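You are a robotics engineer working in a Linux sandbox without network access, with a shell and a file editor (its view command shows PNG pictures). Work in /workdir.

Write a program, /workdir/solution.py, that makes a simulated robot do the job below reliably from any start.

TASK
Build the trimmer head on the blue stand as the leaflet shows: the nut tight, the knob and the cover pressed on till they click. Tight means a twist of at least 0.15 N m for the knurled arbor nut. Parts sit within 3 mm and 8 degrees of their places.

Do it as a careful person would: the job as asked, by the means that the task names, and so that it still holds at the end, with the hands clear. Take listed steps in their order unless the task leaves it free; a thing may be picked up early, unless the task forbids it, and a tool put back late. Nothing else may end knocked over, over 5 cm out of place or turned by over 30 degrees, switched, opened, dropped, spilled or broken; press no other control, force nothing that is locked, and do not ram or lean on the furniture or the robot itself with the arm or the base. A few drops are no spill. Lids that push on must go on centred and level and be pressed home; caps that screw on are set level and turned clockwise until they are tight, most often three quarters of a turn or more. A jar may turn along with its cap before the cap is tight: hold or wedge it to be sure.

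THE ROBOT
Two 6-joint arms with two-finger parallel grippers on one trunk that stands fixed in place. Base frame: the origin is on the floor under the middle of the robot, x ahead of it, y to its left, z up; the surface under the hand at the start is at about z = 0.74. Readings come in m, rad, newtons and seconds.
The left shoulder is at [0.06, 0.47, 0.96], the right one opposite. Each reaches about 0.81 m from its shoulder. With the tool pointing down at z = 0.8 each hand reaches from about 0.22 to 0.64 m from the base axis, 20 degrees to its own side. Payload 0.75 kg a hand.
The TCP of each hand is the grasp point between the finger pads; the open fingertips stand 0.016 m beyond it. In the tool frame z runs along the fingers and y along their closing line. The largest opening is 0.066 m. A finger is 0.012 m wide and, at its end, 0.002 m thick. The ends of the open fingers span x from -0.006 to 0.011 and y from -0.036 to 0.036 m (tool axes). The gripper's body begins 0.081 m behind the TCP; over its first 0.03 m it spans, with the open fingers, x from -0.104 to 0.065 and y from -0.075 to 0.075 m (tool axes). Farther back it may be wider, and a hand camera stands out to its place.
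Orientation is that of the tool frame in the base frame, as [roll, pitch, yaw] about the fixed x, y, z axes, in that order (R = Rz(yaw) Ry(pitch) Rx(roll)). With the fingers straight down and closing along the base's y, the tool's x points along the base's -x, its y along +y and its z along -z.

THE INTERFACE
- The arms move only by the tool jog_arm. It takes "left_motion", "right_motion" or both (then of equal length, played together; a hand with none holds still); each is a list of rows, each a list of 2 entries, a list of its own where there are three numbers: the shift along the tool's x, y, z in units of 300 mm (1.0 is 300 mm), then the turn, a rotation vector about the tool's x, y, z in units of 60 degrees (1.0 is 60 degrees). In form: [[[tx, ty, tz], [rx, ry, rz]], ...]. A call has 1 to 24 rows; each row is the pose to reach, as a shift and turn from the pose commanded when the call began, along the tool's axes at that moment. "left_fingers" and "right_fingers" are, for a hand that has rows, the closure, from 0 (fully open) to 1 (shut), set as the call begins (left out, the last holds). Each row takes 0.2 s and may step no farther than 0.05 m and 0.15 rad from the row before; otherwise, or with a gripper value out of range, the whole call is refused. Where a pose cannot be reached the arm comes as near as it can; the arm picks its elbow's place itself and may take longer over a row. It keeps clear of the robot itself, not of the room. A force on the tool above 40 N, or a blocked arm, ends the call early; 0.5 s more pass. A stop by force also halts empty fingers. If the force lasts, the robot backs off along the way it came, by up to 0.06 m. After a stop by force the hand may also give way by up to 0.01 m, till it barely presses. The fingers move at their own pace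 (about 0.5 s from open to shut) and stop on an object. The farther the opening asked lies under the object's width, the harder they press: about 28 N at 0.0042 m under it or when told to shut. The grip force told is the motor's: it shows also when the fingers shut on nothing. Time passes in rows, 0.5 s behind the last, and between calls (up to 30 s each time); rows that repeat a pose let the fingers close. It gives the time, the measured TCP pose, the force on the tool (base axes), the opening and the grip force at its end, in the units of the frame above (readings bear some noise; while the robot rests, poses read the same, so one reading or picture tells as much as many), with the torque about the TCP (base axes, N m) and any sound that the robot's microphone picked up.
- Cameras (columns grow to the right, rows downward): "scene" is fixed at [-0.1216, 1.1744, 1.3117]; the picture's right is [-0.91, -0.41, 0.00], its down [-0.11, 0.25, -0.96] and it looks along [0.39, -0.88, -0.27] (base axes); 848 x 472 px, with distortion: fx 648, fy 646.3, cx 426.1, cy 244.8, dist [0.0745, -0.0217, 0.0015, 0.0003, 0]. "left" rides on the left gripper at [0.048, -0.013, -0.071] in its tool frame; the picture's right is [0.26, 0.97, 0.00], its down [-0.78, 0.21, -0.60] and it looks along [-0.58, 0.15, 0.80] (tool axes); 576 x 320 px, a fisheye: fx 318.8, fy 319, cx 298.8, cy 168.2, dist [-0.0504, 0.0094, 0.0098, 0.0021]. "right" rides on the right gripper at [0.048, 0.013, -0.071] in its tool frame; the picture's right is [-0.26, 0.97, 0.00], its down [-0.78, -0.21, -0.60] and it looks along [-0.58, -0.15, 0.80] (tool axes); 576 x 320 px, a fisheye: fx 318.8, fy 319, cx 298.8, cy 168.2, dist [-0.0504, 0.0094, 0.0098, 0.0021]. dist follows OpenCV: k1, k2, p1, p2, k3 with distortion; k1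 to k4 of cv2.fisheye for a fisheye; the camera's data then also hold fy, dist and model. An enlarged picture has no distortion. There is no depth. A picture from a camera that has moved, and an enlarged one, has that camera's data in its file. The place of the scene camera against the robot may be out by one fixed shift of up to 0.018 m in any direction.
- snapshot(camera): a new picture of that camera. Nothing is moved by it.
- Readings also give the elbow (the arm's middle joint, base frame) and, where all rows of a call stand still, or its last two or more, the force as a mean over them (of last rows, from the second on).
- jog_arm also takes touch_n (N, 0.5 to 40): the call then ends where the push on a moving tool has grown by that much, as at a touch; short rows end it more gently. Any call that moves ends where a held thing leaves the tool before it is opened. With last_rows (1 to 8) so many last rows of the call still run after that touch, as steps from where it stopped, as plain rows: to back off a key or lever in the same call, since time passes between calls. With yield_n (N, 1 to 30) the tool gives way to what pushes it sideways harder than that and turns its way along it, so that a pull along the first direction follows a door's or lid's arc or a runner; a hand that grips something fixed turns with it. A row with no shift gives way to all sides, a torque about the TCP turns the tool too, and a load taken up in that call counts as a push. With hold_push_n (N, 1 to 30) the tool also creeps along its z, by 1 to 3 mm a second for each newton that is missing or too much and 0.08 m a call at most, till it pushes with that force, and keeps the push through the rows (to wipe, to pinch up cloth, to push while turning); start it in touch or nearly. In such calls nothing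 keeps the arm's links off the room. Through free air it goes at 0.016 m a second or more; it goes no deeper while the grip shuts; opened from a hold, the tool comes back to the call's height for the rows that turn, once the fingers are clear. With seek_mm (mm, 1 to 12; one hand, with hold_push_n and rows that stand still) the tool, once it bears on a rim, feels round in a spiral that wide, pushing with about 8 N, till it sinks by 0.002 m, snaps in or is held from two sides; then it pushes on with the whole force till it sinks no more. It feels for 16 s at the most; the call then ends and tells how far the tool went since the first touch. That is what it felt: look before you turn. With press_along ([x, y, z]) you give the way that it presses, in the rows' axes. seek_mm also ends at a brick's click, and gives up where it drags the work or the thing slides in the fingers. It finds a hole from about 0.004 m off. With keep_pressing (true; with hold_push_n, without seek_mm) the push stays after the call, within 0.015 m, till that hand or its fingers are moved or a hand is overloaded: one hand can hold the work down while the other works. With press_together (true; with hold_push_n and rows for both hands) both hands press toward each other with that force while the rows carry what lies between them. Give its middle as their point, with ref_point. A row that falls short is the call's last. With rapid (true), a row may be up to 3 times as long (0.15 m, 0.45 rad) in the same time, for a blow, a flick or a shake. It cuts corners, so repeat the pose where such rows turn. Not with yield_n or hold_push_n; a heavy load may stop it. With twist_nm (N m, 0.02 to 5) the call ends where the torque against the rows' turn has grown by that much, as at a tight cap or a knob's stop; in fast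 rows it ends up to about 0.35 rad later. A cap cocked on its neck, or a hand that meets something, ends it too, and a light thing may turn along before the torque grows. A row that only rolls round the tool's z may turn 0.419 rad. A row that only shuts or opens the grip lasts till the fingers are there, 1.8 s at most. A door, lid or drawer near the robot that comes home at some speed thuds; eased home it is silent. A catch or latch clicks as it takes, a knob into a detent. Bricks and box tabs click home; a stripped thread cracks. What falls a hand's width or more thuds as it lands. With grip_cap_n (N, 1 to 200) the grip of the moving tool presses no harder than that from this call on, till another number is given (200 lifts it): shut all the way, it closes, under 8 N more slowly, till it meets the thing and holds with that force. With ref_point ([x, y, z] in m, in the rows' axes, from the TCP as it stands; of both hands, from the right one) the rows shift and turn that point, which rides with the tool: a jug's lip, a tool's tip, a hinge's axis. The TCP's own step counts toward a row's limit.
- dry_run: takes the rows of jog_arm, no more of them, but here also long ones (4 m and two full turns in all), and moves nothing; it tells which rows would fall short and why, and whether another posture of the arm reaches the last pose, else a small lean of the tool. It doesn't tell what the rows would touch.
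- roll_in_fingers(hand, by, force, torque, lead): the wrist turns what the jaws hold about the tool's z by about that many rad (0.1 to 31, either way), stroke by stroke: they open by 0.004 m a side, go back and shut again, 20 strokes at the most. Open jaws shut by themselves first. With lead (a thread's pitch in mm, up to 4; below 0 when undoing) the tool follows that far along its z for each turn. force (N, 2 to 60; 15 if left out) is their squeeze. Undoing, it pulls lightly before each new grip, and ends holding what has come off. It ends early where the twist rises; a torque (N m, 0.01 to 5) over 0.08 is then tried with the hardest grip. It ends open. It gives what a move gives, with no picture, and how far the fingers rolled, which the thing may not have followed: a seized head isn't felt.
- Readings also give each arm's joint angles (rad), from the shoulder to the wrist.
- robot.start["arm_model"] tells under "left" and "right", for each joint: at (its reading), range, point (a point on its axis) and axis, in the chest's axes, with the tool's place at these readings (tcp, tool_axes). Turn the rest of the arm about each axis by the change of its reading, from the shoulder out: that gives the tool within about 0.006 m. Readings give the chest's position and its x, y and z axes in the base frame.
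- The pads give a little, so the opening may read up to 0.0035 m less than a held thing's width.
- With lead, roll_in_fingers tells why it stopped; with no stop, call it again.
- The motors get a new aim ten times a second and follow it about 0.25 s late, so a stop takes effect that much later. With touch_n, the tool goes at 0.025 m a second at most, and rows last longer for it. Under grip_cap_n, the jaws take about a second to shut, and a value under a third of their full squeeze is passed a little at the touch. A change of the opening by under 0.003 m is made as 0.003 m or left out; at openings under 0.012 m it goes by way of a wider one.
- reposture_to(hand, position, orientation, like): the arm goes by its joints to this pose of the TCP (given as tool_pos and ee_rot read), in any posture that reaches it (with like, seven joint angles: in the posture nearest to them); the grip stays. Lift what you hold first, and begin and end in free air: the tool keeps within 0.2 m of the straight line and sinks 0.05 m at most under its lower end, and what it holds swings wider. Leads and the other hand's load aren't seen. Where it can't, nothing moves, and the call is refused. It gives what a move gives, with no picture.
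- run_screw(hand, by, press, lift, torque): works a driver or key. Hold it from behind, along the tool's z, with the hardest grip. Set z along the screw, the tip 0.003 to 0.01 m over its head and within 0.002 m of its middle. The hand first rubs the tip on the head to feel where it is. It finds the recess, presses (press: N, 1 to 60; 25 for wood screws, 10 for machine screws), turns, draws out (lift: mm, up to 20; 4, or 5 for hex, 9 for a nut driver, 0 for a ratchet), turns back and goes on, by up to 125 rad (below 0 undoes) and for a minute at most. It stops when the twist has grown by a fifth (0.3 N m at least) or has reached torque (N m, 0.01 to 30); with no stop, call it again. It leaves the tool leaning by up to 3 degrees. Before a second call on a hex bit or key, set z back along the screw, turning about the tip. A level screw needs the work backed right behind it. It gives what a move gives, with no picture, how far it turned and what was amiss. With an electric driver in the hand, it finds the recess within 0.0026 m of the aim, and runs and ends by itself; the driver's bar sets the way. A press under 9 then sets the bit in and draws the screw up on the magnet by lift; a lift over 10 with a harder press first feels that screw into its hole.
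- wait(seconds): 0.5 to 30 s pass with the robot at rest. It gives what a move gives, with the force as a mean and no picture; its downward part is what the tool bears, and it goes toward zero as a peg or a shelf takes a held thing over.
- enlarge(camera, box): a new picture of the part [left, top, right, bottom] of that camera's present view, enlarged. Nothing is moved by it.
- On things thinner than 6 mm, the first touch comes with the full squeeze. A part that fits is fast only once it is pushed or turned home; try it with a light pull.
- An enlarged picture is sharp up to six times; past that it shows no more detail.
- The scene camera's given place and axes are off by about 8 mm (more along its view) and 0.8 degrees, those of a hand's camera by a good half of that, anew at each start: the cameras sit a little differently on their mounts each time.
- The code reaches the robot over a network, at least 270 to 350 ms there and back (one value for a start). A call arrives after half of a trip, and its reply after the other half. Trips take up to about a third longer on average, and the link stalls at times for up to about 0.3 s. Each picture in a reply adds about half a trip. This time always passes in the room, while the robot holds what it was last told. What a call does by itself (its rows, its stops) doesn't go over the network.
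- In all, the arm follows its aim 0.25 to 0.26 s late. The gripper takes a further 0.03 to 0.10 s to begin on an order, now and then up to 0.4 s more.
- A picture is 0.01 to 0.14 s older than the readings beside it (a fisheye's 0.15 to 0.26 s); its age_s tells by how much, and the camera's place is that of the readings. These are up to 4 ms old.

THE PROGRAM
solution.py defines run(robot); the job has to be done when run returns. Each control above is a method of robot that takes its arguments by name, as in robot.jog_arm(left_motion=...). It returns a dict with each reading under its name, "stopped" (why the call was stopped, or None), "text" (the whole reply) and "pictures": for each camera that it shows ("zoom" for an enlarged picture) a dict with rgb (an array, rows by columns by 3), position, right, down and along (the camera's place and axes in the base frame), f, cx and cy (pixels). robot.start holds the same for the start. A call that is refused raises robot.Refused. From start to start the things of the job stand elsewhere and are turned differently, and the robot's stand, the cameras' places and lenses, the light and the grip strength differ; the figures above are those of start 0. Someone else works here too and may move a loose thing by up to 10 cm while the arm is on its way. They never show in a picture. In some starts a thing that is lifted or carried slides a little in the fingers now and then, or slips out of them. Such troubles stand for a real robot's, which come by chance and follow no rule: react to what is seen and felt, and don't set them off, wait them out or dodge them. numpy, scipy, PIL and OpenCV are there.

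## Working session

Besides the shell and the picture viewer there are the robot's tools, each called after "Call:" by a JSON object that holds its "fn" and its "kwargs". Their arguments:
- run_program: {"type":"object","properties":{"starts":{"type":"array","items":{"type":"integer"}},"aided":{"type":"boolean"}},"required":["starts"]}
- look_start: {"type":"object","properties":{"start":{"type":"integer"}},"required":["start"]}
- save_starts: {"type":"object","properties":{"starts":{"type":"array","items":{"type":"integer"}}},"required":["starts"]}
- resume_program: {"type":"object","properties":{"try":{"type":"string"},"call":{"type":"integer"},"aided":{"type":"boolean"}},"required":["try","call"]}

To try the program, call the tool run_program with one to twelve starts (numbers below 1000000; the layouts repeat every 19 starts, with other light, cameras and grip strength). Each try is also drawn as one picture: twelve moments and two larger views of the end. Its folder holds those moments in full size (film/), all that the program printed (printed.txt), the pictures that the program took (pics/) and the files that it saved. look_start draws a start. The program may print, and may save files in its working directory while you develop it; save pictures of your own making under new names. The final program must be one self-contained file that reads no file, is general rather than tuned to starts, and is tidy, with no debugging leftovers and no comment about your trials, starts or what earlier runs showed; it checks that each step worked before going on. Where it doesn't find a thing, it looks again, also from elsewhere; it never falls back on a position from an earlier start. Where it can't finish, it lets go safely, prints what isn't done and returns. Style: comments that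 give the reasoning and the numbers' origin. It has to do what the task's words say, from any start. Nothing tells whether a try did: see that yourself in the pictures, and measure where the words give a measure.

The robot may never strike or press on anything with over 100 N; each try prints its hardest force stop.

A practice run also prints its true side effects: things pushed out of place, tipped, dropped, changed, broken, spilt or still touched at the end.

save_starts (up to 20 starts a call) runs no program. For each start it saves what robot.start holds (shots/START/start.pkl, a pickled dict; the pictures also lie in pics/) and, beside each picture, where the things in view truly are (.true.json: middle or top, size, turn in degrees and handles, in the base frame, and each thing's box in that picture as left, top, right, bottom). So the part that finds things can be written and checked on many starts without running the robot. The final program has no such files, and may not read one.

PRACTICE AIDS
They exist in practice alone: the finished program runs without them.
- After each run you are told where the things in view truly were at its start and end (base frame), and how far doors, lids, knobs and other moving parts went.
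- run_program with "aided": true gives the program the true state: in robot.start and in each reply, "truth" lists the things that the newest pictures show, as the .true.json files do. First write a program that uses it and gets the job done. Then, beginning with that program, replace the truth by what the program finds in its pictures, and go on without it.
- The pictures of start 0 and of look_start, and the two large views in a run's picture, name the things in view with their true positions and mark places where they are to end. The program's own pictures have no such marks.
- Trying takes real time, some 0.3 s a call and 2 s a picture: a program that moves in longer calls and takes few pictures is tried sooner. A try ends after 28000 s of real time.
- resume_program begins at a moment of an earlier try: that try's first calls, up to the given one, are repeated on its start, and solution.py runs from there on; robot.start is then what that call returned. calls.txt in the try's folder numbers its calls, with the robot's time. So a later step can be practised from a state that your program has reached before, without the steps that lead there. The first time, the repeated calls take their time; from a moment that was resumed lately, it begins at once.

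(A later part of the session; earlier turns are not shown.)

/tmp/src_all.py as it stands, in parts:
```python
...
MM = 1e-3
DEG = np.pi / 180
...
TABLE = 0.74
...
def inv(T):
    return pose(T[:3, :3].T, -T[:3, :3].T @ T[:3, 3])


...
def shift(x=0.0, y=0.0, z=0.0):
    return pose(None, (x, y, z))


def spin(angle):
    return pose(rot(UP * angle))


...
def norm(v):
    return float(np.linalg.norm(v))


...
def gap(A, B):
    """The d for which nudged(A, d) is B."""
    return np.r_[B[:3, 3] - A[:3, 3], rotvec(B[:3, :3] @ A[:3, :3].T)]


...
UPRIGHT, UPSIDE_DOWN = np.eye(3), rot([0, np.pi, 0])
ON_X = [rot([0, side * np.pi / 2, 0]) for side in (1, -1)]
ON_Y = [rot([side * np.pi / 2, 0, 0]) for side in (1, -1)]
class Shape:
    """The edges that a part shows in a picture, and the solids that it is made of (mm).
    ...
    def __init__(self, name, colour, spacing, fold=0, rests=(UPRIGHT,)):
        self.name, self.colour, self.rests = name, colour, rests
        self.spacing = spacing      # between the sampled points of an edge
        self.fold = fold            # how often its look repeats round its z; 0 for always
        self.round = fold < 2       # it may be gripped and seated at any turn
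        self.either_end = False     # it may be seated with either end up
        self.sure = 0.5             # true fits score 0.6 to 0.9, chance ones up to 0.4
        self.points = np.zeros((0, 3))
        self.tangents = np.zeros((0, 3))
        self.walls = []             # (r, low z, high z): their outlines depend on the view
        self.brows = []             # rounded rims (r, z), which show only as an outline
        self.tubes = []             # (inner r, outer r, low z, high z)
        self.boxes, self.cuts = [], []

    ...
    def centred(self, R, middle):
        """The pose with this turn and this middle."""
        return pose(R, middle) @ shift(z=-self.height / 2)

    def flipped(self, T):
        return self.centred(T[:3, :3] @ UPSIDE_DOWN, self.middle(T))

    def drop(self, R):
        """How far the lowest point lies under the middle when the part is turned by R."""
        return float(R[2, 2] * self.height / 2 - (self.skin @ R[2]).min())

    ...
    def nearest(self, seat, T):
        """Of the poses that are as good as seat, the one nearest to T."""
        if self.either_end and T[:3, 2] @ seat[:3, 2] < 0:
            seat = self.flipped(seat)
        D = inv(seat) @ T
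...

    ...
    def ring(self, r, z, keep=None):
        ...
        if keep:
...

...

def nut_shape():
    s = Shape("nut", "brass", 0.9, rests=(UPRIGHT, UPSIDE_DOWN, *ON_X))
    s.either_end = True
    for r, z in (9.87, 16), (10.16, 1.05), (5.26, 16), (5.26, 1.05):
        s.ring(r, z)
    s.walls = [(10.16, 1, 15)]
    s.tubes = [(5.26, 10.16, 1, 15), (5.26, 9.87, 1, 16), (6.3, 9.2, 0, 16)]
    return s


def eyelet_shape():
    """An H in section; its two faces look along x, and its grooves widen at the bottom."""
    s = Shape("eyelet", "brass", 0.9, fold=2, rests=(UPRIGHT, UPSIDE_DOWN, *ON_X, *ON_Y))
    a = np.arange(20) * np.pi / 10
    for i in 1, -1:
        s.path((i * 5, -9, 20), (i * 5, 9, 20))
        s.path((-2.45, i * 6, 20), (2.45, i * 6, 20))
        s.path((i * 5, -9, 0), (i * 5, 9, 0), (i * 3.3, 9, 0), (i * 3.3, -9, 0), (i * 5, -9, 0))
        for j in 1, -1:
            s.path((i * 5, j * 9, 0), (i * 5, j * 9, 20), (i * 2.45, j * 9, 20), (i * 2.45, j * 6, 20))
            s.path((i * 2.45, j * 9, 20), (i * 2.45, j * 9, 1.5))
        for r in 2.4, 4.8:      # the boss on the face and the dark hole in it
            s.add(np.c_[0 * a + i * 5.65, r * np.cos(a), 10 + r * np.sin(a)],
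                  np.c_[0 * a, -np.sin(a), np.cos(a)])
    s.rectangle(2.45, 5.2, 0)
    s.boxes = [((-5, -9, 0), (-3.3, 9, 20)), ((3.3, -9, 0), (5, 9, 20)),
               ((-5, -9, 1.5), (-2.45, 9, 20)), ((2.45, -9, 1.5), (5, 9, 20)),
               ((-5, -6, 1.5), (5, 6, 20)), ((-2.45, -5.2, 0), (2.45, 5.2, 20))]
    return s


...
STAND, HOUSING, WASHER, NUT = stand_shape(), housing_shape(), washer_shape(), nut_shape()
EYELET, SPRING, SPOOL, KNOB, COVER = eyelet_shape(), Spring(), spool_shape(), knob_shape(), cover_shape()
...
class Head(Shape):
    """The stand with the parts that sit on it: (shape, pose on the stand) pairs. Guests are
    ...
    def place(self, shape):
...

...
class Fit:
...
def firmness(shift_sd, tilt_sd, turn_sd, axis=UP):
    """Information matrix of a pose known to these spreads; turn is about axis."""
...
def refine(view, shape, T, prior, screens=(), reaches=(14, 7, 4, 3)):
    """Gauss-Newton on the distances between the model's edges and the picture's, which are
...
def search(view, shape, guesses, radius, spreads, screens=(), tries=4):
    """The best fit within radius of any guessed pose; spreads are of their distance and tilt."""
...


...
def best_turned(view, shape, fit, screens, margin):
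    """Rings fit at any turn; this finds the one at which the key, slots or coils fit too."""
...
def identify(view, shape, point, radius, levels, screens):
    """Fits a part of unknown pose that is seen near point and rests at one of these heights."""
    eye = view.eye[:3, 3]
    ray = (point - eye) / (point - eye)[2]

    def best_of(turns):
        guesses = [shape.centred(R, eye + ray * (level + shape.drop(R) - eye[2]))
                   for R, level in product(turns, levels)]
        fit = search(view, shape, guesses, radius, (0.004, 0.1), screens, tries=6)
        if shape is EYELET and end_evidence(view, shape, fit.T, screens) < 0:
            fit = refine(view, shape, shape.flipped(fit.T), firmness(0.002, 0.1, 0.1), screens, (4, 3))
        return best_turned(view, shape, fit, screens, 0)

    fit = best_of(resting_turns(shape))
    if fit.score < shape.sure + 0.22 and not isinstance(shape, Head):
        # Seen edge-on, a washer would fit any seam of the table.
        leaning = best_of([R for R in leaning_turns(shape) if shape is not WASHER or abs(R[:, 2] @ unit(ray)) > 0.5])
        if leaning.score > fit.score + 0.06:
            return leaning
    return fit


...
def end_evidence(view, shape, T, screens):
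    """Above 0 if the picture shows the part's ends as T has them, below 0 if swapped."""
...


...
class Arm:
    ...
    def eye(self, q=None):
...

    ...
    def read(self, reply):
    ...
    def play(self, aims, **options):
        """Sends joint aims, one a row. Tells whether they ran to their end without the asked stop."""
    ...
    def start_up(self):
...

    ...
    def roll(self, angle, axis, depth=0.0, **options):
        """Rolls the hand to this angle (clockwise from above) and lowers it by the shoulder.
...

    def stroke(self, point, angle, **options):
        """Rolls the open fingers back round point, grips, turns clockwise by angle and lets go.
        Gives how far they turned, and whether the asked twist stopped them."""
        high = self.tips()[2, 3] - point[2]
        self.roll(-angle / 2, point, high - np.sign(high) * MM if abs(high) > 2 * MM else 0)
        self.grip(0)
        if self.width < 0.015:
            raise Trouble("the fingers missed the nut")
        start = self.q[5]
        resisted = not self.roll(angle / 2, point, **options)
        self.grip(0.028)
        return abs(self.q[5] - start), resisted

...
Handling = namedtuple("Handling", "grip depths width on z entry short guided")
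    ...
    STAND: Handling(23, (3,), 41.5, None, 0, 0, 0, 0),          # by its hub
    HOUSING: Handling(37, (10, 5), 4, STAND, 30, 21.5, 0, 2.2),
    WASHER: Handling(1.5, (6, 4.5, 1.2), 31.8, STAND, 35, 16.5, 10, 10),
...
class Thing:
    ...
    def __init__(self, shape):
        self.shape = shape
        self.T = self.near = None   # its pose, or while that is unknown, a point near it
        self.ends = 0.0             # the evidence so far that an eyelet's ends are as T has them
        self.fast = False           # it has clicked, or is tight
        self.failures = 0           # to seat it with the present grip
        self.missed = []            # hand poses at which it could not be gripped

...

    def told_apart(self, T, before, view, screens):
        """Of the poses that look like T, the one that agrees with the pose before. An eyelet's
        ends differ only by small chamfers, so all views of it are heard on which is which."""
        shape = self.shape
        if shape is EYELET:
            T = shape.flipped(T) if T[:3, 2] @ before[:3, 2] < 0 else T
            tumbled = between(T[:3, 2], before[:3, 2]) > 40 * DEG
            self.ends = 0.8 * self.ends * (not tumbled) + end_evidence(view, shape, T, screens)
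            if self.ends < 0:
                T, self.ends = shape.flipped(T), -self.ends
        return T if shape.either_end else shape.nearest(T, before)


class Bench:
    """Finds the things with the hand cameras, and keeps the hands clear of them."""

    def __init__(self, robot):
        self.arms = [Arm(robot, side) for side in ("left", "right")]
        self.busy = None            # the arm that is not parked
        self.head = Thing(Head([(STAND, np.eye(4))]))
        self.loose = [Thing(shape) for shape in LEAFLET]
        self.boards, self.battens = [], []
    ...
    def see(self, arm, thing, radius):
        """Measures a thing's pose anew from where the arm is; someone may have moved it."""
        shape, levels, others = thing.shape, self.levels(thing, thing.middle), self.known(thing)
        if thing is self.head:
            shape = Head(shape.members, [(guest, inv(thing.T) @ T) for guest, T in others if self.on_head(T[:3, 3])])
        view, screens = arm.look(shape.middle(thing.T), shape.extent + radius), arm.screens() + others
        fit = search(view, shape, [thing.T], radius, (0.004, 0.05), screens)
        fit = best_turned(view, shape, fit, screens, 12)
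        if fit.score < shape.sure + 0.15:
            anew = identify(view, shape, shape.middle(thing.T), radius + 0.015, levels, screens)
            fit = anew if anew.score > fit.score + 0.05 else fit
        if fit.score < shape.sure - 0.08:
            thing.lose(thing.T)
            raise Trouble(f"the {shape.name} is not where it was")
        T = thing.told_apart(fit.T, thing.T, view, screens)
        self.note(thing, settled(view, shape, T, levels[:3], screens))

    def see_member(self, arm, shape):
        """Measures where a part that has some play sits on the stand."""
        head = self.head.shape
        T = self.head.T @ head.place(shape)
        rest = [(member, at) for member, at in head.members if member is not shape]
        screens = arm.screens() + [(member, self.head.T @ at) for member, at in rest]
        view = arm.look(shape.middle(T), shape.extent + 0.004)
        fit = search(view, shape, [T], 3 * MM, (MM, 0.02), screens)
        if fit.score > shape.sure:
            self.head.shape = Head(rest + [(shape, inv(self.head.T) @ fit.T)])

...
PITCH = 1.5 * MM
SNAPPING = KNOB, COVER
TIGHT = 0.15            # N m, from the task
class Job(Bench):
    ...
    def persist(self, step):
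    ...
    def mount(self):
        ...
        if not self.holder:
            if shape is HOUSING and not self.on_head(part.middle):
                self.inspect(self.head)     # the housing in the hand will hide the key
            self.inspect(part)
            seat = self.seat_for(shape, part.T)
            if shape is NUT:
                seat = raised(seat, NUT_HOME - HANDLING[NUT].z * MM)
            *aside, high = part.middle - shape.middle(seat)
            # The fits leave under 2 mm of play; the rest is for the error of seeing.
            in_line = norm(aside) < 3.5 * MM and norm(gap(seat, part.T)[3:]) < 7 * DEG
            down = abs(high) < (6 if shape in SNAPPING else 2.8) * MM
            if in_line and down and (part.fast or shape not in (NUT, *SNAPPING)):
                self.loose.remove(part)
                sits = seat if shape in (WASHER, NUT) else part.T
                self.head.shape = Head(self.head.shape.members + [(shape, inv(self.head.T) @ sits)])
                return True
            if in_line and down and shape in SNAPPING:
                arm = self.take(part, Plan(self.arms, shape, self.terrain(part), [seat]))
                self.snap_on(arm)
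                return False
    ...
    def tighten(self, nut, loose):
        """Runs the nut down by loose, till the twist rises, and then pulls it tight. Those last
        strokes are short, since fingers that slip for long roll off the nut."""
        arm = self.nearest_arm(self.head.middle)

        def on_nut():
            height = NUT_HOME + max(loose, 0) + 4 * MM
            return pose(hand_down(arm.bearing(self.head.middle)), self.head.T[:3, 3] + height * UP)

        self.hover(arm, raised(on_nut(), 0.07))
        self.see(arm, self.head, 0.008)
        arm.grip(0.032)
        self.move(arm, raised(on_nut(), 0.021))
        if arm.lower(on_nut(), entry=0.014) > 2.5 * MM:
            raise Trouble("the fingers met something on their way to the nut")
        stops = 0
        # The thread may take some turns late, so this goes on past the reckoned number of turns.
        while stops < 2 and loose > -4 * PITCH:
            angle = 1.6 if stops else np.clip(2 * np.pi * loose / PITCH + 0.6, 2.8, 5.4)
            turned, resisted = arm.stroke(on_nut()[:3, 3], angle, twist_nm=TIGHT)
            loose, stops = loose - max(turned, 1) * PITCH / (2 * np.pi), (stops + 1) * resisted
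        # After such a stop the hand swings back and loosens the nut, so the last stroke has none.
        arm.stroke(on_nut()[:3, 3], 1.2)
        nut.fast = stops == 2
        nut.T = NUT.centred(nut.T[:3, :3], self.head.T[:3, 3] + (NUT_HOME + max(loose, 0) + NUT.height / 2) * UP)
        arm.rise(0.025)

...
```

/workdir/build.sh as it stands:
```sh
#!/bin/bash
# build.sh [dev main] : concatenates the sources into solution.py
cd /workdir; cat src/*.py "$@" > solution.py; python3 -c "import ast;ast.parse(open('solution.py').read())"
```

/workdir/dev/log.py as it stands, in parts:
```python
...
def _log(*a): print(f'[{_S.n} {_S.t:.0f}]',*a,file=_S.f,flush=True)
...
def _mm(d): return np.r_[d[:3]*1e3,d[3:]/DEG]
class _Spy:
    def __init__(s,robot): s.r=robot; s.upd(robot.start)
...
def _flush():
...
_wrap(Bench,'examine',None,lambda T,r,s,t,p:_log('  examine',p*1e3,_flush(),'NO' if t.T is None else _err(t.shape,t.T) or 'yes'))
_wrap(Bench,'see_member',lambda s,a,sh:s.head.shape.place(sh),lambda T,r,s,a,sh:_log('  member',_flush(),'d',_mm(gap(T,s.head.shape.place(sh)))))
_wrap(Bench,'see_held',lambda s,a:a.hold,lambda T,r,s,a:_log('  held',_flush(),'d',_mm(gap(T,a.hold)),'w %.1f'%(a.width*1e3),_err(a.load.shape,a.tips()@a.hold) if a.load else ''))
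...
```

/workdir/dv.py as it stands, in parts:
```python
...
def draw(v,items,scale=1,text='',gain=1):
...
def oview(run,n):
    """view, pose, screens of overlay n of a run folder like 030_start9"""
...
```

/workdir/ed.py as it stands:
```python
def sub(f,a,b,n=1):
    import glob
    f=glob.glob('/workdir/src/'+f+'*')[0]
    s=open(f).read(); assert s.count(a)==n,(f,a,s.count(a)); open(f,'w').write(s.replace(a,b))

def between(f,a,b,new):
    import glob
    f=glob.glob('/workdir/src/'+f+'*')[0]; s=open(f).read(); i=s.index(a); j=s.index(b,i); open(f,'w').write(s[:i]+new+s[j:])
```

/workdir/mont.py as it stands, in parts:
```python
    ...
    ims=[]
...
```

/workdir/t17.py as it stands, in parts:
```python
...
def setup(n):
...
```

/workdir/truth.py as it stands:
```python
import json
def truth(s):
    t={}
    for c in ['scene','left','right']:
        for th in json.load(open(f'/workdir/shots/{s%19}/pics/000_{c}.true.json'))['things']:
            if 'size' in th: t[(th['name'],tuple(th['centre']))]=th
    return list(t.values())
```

```bash
cd /workdir && grep -n "##" runs/034_start242/log.txt | sed -n 18,60p | tr '\n' ' '; grep -E "kno|spo|MOUNTED" runs/034_start242/log.txt | sed 's/  */ /g' | cut -c1-170 | sed -n 8,40p
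```

```text
296:[454 1026] ## >31 311:[479 1082] ## spo:r40 319:[498 1126] ## !498 spool slipped out of the f! 326:[506 1140] ## spo:r40 333:[522 1175] ## >41 336:[524 1180] ## !524 spool slipped out of the f! 344:[532 1193] ## spo:l34 352:[553 1244] ## >30 365:[579 1302] ## kno:r40 372:[596 1340] ## >40 389:[621 1400] ## kno:l10 396:[638 1435] ## >11 405:[652 1460] ## !652 knob stops 20 mm above its! 407:[653 1460] ## _18 410:[655 1464] ## !655  arm was blocked; the comm! 413:[656 1464] ## _18 417:[658 1469] ## !658 knob slipped out of the fi! 533:[779 1794] ## !779 knob is nowhere to be seen! 652:[900 2115] ## !900 knob is nowhere to be seen! [476 1070] MOUNTED spring [-0.5 -0.7 37.8] tilt 0.1 yaw -138.5
[479 1082] see r spo0.75/450 d [ 0.2 0.6 0.2 -0. -0. 0. ] err [-5.4 -3.3 -0.7] tilt 0/0 yaw 0/-35 
[479 1082] ## spo:r40
[481 1087] see r spo0.81/274 d [3.4 1.3 0.5 0.1 0. 0. ] err [-1.9 -2. -0.2] tilt 0/0 yaw 0/-35 
[498 1126] ## !498 spool slipped out of the f!
[504 1137] examine [ 502. -126. 765.] spo0.74/455 err [-5.6 -2.7 -0.9] tilt 0/0 yaw 0/-37
[506 1140] see r spo0.76/456 d [ 0.5 0.5 0.4 -0. -0. 0. ] err [-5.2 -2.2 -0.5] tilt 0/0 yaw 0/-37 
[506 1140] ## spo:r40
[508 1145] see r spo0.82/336 d [ 1.4 0.4 0.3 0.2 0.1 -0. ] err [-3.7 -1.9 -0.2] tilt 0/0 yaw 0/-37 
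[522 1175] held spo0.69/297 spo0.69/297 d [ 0.5 -0.8 -0.4 0.1 0.2 -0.1] w 36.8 err [-4.4 -1.9 -1.5] tilt 1/1 yaw -0/-38
[524 1180] ## !524 spool slipped out of the f!
[530 1191] examine [464. -58. 765.] spo0.78/442 err [-4.7 -4.1 -1.3] tilt 9/9 yaw -0/-12
[532 1193] see r spo0.78/455 d [ 0.2 0.4 0.3 0. -0. 0. ] err [-4.5 -3.8 -0.9] tilt 9/9 yaw -0/-12 
[532 1193] ## spo:l34
[537 1209] see l spo0.84/388 d [-0. 1.5 0.8 0.2 0.1 -0. ] err [-4.4 -2.3 -0.2] tilt 9/9 yaw -0/-12 
[553 1244] held spo0.74/359 d [ 0.2 -0. 0. 0. -0. -0. ] w 36.5 err [-2.9 -2.5 1.2] tilt 9/9 yaw -0/-12
[557 1250] held spo0.74/360 d [ 0.1 0. -0.1 -0. 0.1 0. ] w 36.5 err [-0.5 -1.7 1.7] tilt 0/0 yaw 33/21
[576 1291] see l spo0.77/446 d [ 0.6 -0.5 0.4 -0. 0.1 0. ] err [-2.1 -0.4 -0. ] tilt 0/0 yaw 33/21 
[576 1291] MOUNTED spool [ 0.2 -0.8 42.4] tilt 0.1 yaw 0.7
[579 1302] see r kno0.83/158 d [-0.2 -0.5 -0.8 -0. 0. -0. ] err [ -8.4 -10.2 -5.8] tilt 0/0 yaw -0/168 
[579 1302] ## kno:r40
[582 1310] see r kno0.82/139 d [ 2.3 5. 5.8 -0.1 -0.1 0. ] err [-6.1 -5.2 0. ] tilt 0/0 yaw 0/168 
[596 1340] held kno0.79/132 d [-0.7 -0. -0.1 -0.4 0.1 0.4] w 37.9 err [-6.7 -5.6 -2. ] tilt 1/0 yaw -0/169
[599 1346] member spo0.77/275 d [-3.5 -1.7 2.2 0. 0.1 -0. ]
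[601 1350] held kno0.73/125 d [ 0.9 -0. 0.7 0.2 1.3 -0.2] w 37.9 err [-4.1 -3.7 -1.2] tilt 2/2 yaw -123/47
[603 1353] held kno0.73/128 d [-0.1 -0. 0.1 0. -0.1 -0. ] w 37.9 err [-3.6 -4.5 -1.8] tilt 0/0 yaw -123/47
[621 1400] see l kno0.87/155 d [ 2.9 5.6 -1.8 0. -0.1 0. ] err [-2.1 -0.6 0.2] tilt 0/0 yaw -124/47 
[621 1400] ## kno:l10
[623 1403] see l kno0.84/143 d [ 0.4 0.1 -0.1 0. 0. -0. ] err [-1.6 -0.5 0.1] tilt 0/0 yaw -124/47 
[638 1435] held kno0.78/130 d [-0.4 0. 1.4 0.3 -0.6 -0. ] w 38.2 err [-1.5 -0.8 -1.2] tilt 0/0 yaw -123/47
[641 1438] member spo0.09/122 d [0. 0. 0. 0. 0. 0.]
[643 1442] held kno0.83/129 d [ 0.5 0.1 -0.1 -0.5 2.7 0.1] w 38.2 err [-2.5 -0.6 -0.6] tilt 2/2 yaw -133/37
[645 1444] held kno0.84/131 d [ 0.6 0.1 -0.2 -0.6 3. 0.1] w 38.1 err [-2. -1.1 -1.1] tilt 3/2 yaw -134/36
```

```bash
cd /workdir && cat > e1.py <<'E'
from ed import sub, between
sub('10','''        self.either_end = False     # it may be seated with either end up
''','''        self.either_end = False     # it may be seated with either end up
        self.ends_alike = False     # it may not, though its ends differ only by small chamfers
''')
between('15','def nut_shape','def eyelet_shape','''def nut_shape():
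    """Its bore is countersunk at the bottom."""
    s = Shape("nut", "brass", 0.9, rests=(UPRIGHT, UPSIDE_DOWN, *ON_X))
    s.ends_alike = True
    for r, z in (9.87, 16), (9.87, 0), (5.26, 16), (5.26, 1.05), (6.3, 0):
        s.ring(r, z)
    s.walls = [(10.16, 1, 15)]
    s.tubes = [(5.26, 10.16, 1, 15), (5.26, 9.87, 1, 16), (6.3, 9.87, 0, 16)]
    return s


''')
sub('15','''*ON_X, *ON_Y))
''','''*ON_X, *ON_Y))
    s.ends_alike = True
''')
between('20','    def best_of(turns):','    fit = best_of(resting_turns','''    def best_of(turns):
        guesses = [shape.centred(R, eye + ray * (level + shape.drop(R) - eye[2]) + [x, y, 0])
                   for R, level, x, y in product(turns, levels, steps, steps)]
        fit = search(view, shape, guesses, radius / np.sqrt(len(steps)), (0.004, 0.1), screens, tries=6)
        if shape.ends_alike and end_evidence(view, shape, fit.T, screens) < 0:
            fit = refine(view, shape, shape.flipped(fit.T), firmness(0.002, 0.1, 0.1), screens, (4, 3))
        return best_turned(view, shape, fit, screens, 0)

''')
sub('20','''    ray = (point - eye) / (point - eye)[2]
''','''    ray = (point - eye) / (point - eye)[2]
    # Sliding an outline keeps its perspective, which for a tall thing changes within 2 cm.
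    steps = np.linspace(-radius, radius, 7) if shape.height > 0.06 else [0]
''')
between('70','    def told_apart','class Bench','''    def told_apart(self, T, before, view, screens):
        """Of the poses that look like T, the one that agrees with the pose before. Where this
        view hardly shows which end is which, the earlier ones decide."""
        shape = self.shape
        if shape.ends_alike:
            T = shape.flipped(T) if T[:3, 2] @ before[:3, 2] < 0 else T
            tumbled = between(T[:3, 2], before[:3, 2]) > 40 * DEG
            # A clear view of an end gives 30 to 50.
            self.ends = min(self.ends, 20) * (not tumbled) + end_evidence(view, shape, T, screens)
            if self.ends < 0:
                T, self.ends = shape.flipped(T), -self.ends
        return T if shape.either_end else shape.nearest(T, before)


''')
sub('70',"that an eyelet's ends are","that its ends are")
sub('70','''        fit = best_turned(view, shape, fit, screens, 12)
''','''        if not arm.load:    # a part in the hand hides too much of what shows the turn
            fit = best_turned(view, shape, fit, screens, 10)
''')
sub('70','''        """Measures where a part that has some play sits on the stand."""''','''        """Measures the head's pose by one of its parts, which sits on it with some play."""''')
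sub('70','''        rest = [(member, at) for member, at in head.members if member is not shape]
        screens = arm.screens() + [(member, self.head.T @ at) for member, at in rest]
''','''        screens = arm.screens() + [(other, self.head.T @ at) for other, at in head.members if other is not shape]
''')
sub('70','''            self.head.shape = Head(rest + [(shape, inv(self.head.T) @ fit.T)])''','''            self.head.T = fit.T @ inv(head.place(shape))''')
sub('80','''            # The fits leave under 2 mm of play; the rest is for the error of seeing.
            in_line = norm(aside) < 3.5 * MM and norm(gap(seat, part.T)[3:]) < 7 * DEG
            down = abs(high) < (6 if shape in SNAPPING else 2.8) * MM
''','''            # The fits leave under 2 mm of play; the rest is for the error of seeing. What has
            # clicked or is tight gets the benefit of more doubt, since it must not be pulled at.
            leeway = 3 if part.fast else 1
            in_line = norm(aside) < 3.5 * MM * leeway and norm(gap(seat, part.T)[3:]) < 7 * DEG * leeway
            down = abs(high) < (6 * leeway if shape in SNAPPING else 2.8) * MM
''')
sub('60','HOUSING: Handling(37, (10, 5), 4, STAND','HOUSING: Handling(37, (10, 5), 5.5, STAND')
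sub('30','''        resisted = not self.roll(angle / 2, point, **options)
''','''        resisted = not self.roll(angle / 2, point, depth, **options)
''')
sub('30','''    def stroke(self, point, angle, **options):
        """Rolls the open fingers back round point, grips, turns clockwise by angle and lets go.
        Gives how far they turned, and whether the asked twist stopped them."""''','''    def stroke(self, point, angle, depth=0.0, **options):
        """Rolls the open fingers back round point, grips, turns clockwise by angle while going
        down by depth, and lets go. Gives how far they turned, and whether a twist stopped them."""''')
sub('80','''            turned, resisted = arm.stroke(on_nut()[:3, 3], angle, twist_nm=TIGHT)
''','''            # Going down a little faster than the nut, the hand presses it into the thread.
            turned, resisted = arm.stroke(on_nut()[:3, 3], angle, 2 * MM * (loose > PITCH), twist_nm=TIGHT)
''')
E
PYTHONPATH=. python3 e1.py && cat > t32.py <<'E'
from dv import *
H=Head([(STAND,np.eye(4)),(HOUSING,shift(z=.03)),(WASHER,shift(z=.035)),(NUT,shift(z=.038)),(EYELET,shift(.0453,0,.0429)),(EYELET,shift(-.0453,0,.0429)),(SPRING,shift(z=.038)),(SPOOL,shift(z=.042)),(KNOB,shift(z=.084)),(COVER,shift(z=.065))])
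ims=[]
for run,n,p,r in(('034_start212',587,None,.05),('034_start212',591,[.436,-.058,.745],.056),('034_start217',750,None,.05),('034_start217',754,[.456,-.042,.745],.056)):
    v,T,sc=oview(run,n)
    if p is None:
        d=v.eye[:3,2]; p=v.eye[:3,3]+d*(TABLE+H.height/2-v.eye[2,3])/d[2]
    t=time.time(); f=identify(v,H,np.array(p),r,[TABLE],sc); print(n,f.score,f.count,f.T[:3,3],p,time.time()-t); ims.append(draw(v,[(H,f.T,sc)],.7))
cv2.imwrite('m.png',np.hstack(ims))
E
python3 t32.py
```

```text
587 0.719331848158198 662 [ 0.4699 -0.0384  0.7401] [ 0.5187 -0.0059  0.7925] 2.7805984020233154
591 0.7400774709576649 696 [ 0.4699 -0.0386  0.7402] [0.436, -0.058, 0.745] 2.6758625507354736
750 0.7370115918852421 668 [ 0.4886 -0.0213  0.7396] [0.5432 0.0069 0.7925] 2.7230491638183594
754 0.7659364941748504 693 [ 0.4887 -0.0225  0.7395] [0.456, -0.042, 0.745] 2.7529122829437256
```

View /workdir/m.png

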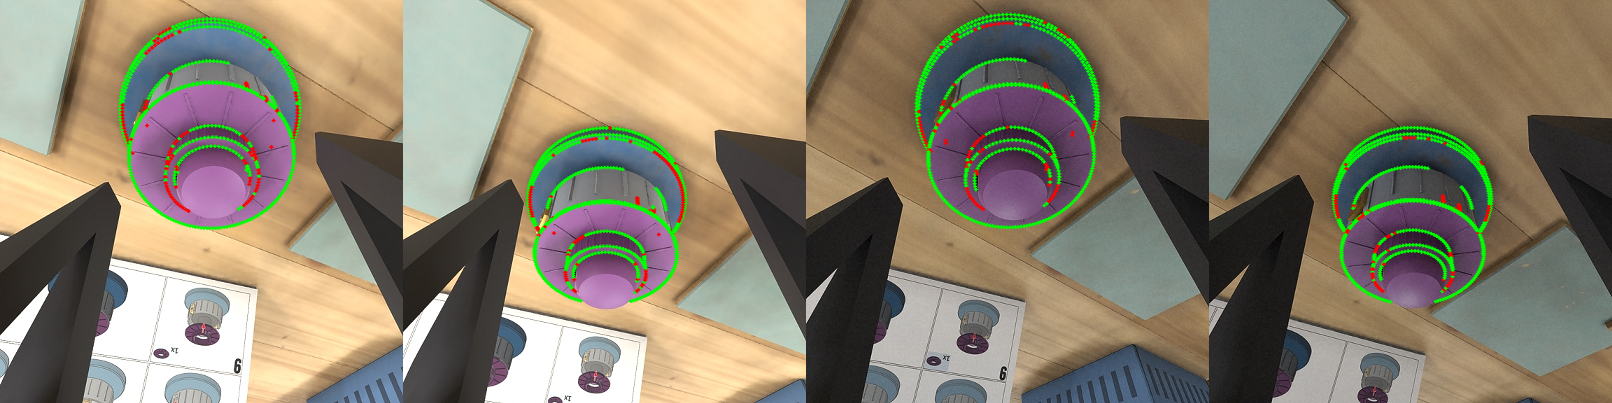

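```bash
cd /workdir && cat > e2.py <<'E'
from ed import sub, between
sub('15','''        super().__init__("stand", "blue", 1, fold=2 * ([shape for shape, _ in members].count(EYELET) < 2))
''','''        super().__init__("stand", "blue", 1, fold=2 - [shape for shape, _ in members].count(EYELET))
        self.round = not self.fold
''')
sub('20','''    guesses = [fit.T @ spin(k * np.pi / 18 / shape.fold) for k in range(36)]
''','''    guesses = [fit.T @ spin(turn * DEG) for turn in range(0, 360 // shape.fold, 10 if shape is SPRING else 5)]
''')
E
PYTHONPATH=. python3 e2.py
python3 - <<'E'
s=open('/workdir/dev/log.py').read()
s=s.replace("lambda s,a,sh:s.head.shape.place(sh),lambda T,r,s,a,sh:_log('  member',_flush(),'d',_mm(gap(T,s.head.shape.place(sh)))))","lambda s,a,sh:s.head.T@s.head.shape.place(sh),lambda T,r,s,a,sh:_log('  member',_flush(),'d',_mm(gap(T,s.head.T@s.head.shape.place(sh)))))")
open('/workdir/dev/log.py','w').write(s)
E
cat > t33.py <<'E'
from t17 import *
for n,inside in (2,0),(6,1),(10,0),(12,1),(15,1):
    j=setup(n); print(n,end=':')
    for a in j.arms: a.start_up()
    j.head.shape=Head([(STAND,np.eye(4)),(HOUSING,shift(z=.03)),(WASHER,shift(z=.035))]); j.loose=j.loose[2:]
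    nut=j.loose[0]; nut.T=NUT.flipped(j.head.T@shift(.0,.03,.035) if inside else nut.T)
    try: j.persist(j.mount)
    except Trouble: pass
    print()
E
python3 t33.py
```

```text
2: nut:l45°53_45°49 nut:r55°55>35°53
6: nut:r30°50_30°53 nut:l45°56_45°50 nut:l45°54>45°54
10: nut:l45°36_45°55 nut:r40°28_49°51 nut:l0°53>0°52
12: nut:r35°41_55°51 nut:l45°47_45°54 nut:r0°41>0°50
15: nut:l35°45n_55°53 nut:r35°49_55°36 nut:r10°41>10°55
```

```bash
cd /workdir && ./build.sh dev/log.py; df -h . | tail -1; du -sh runs
```

```text
/dev/vda        252G  5.6G   76G   7% /
4.1G	runs
```

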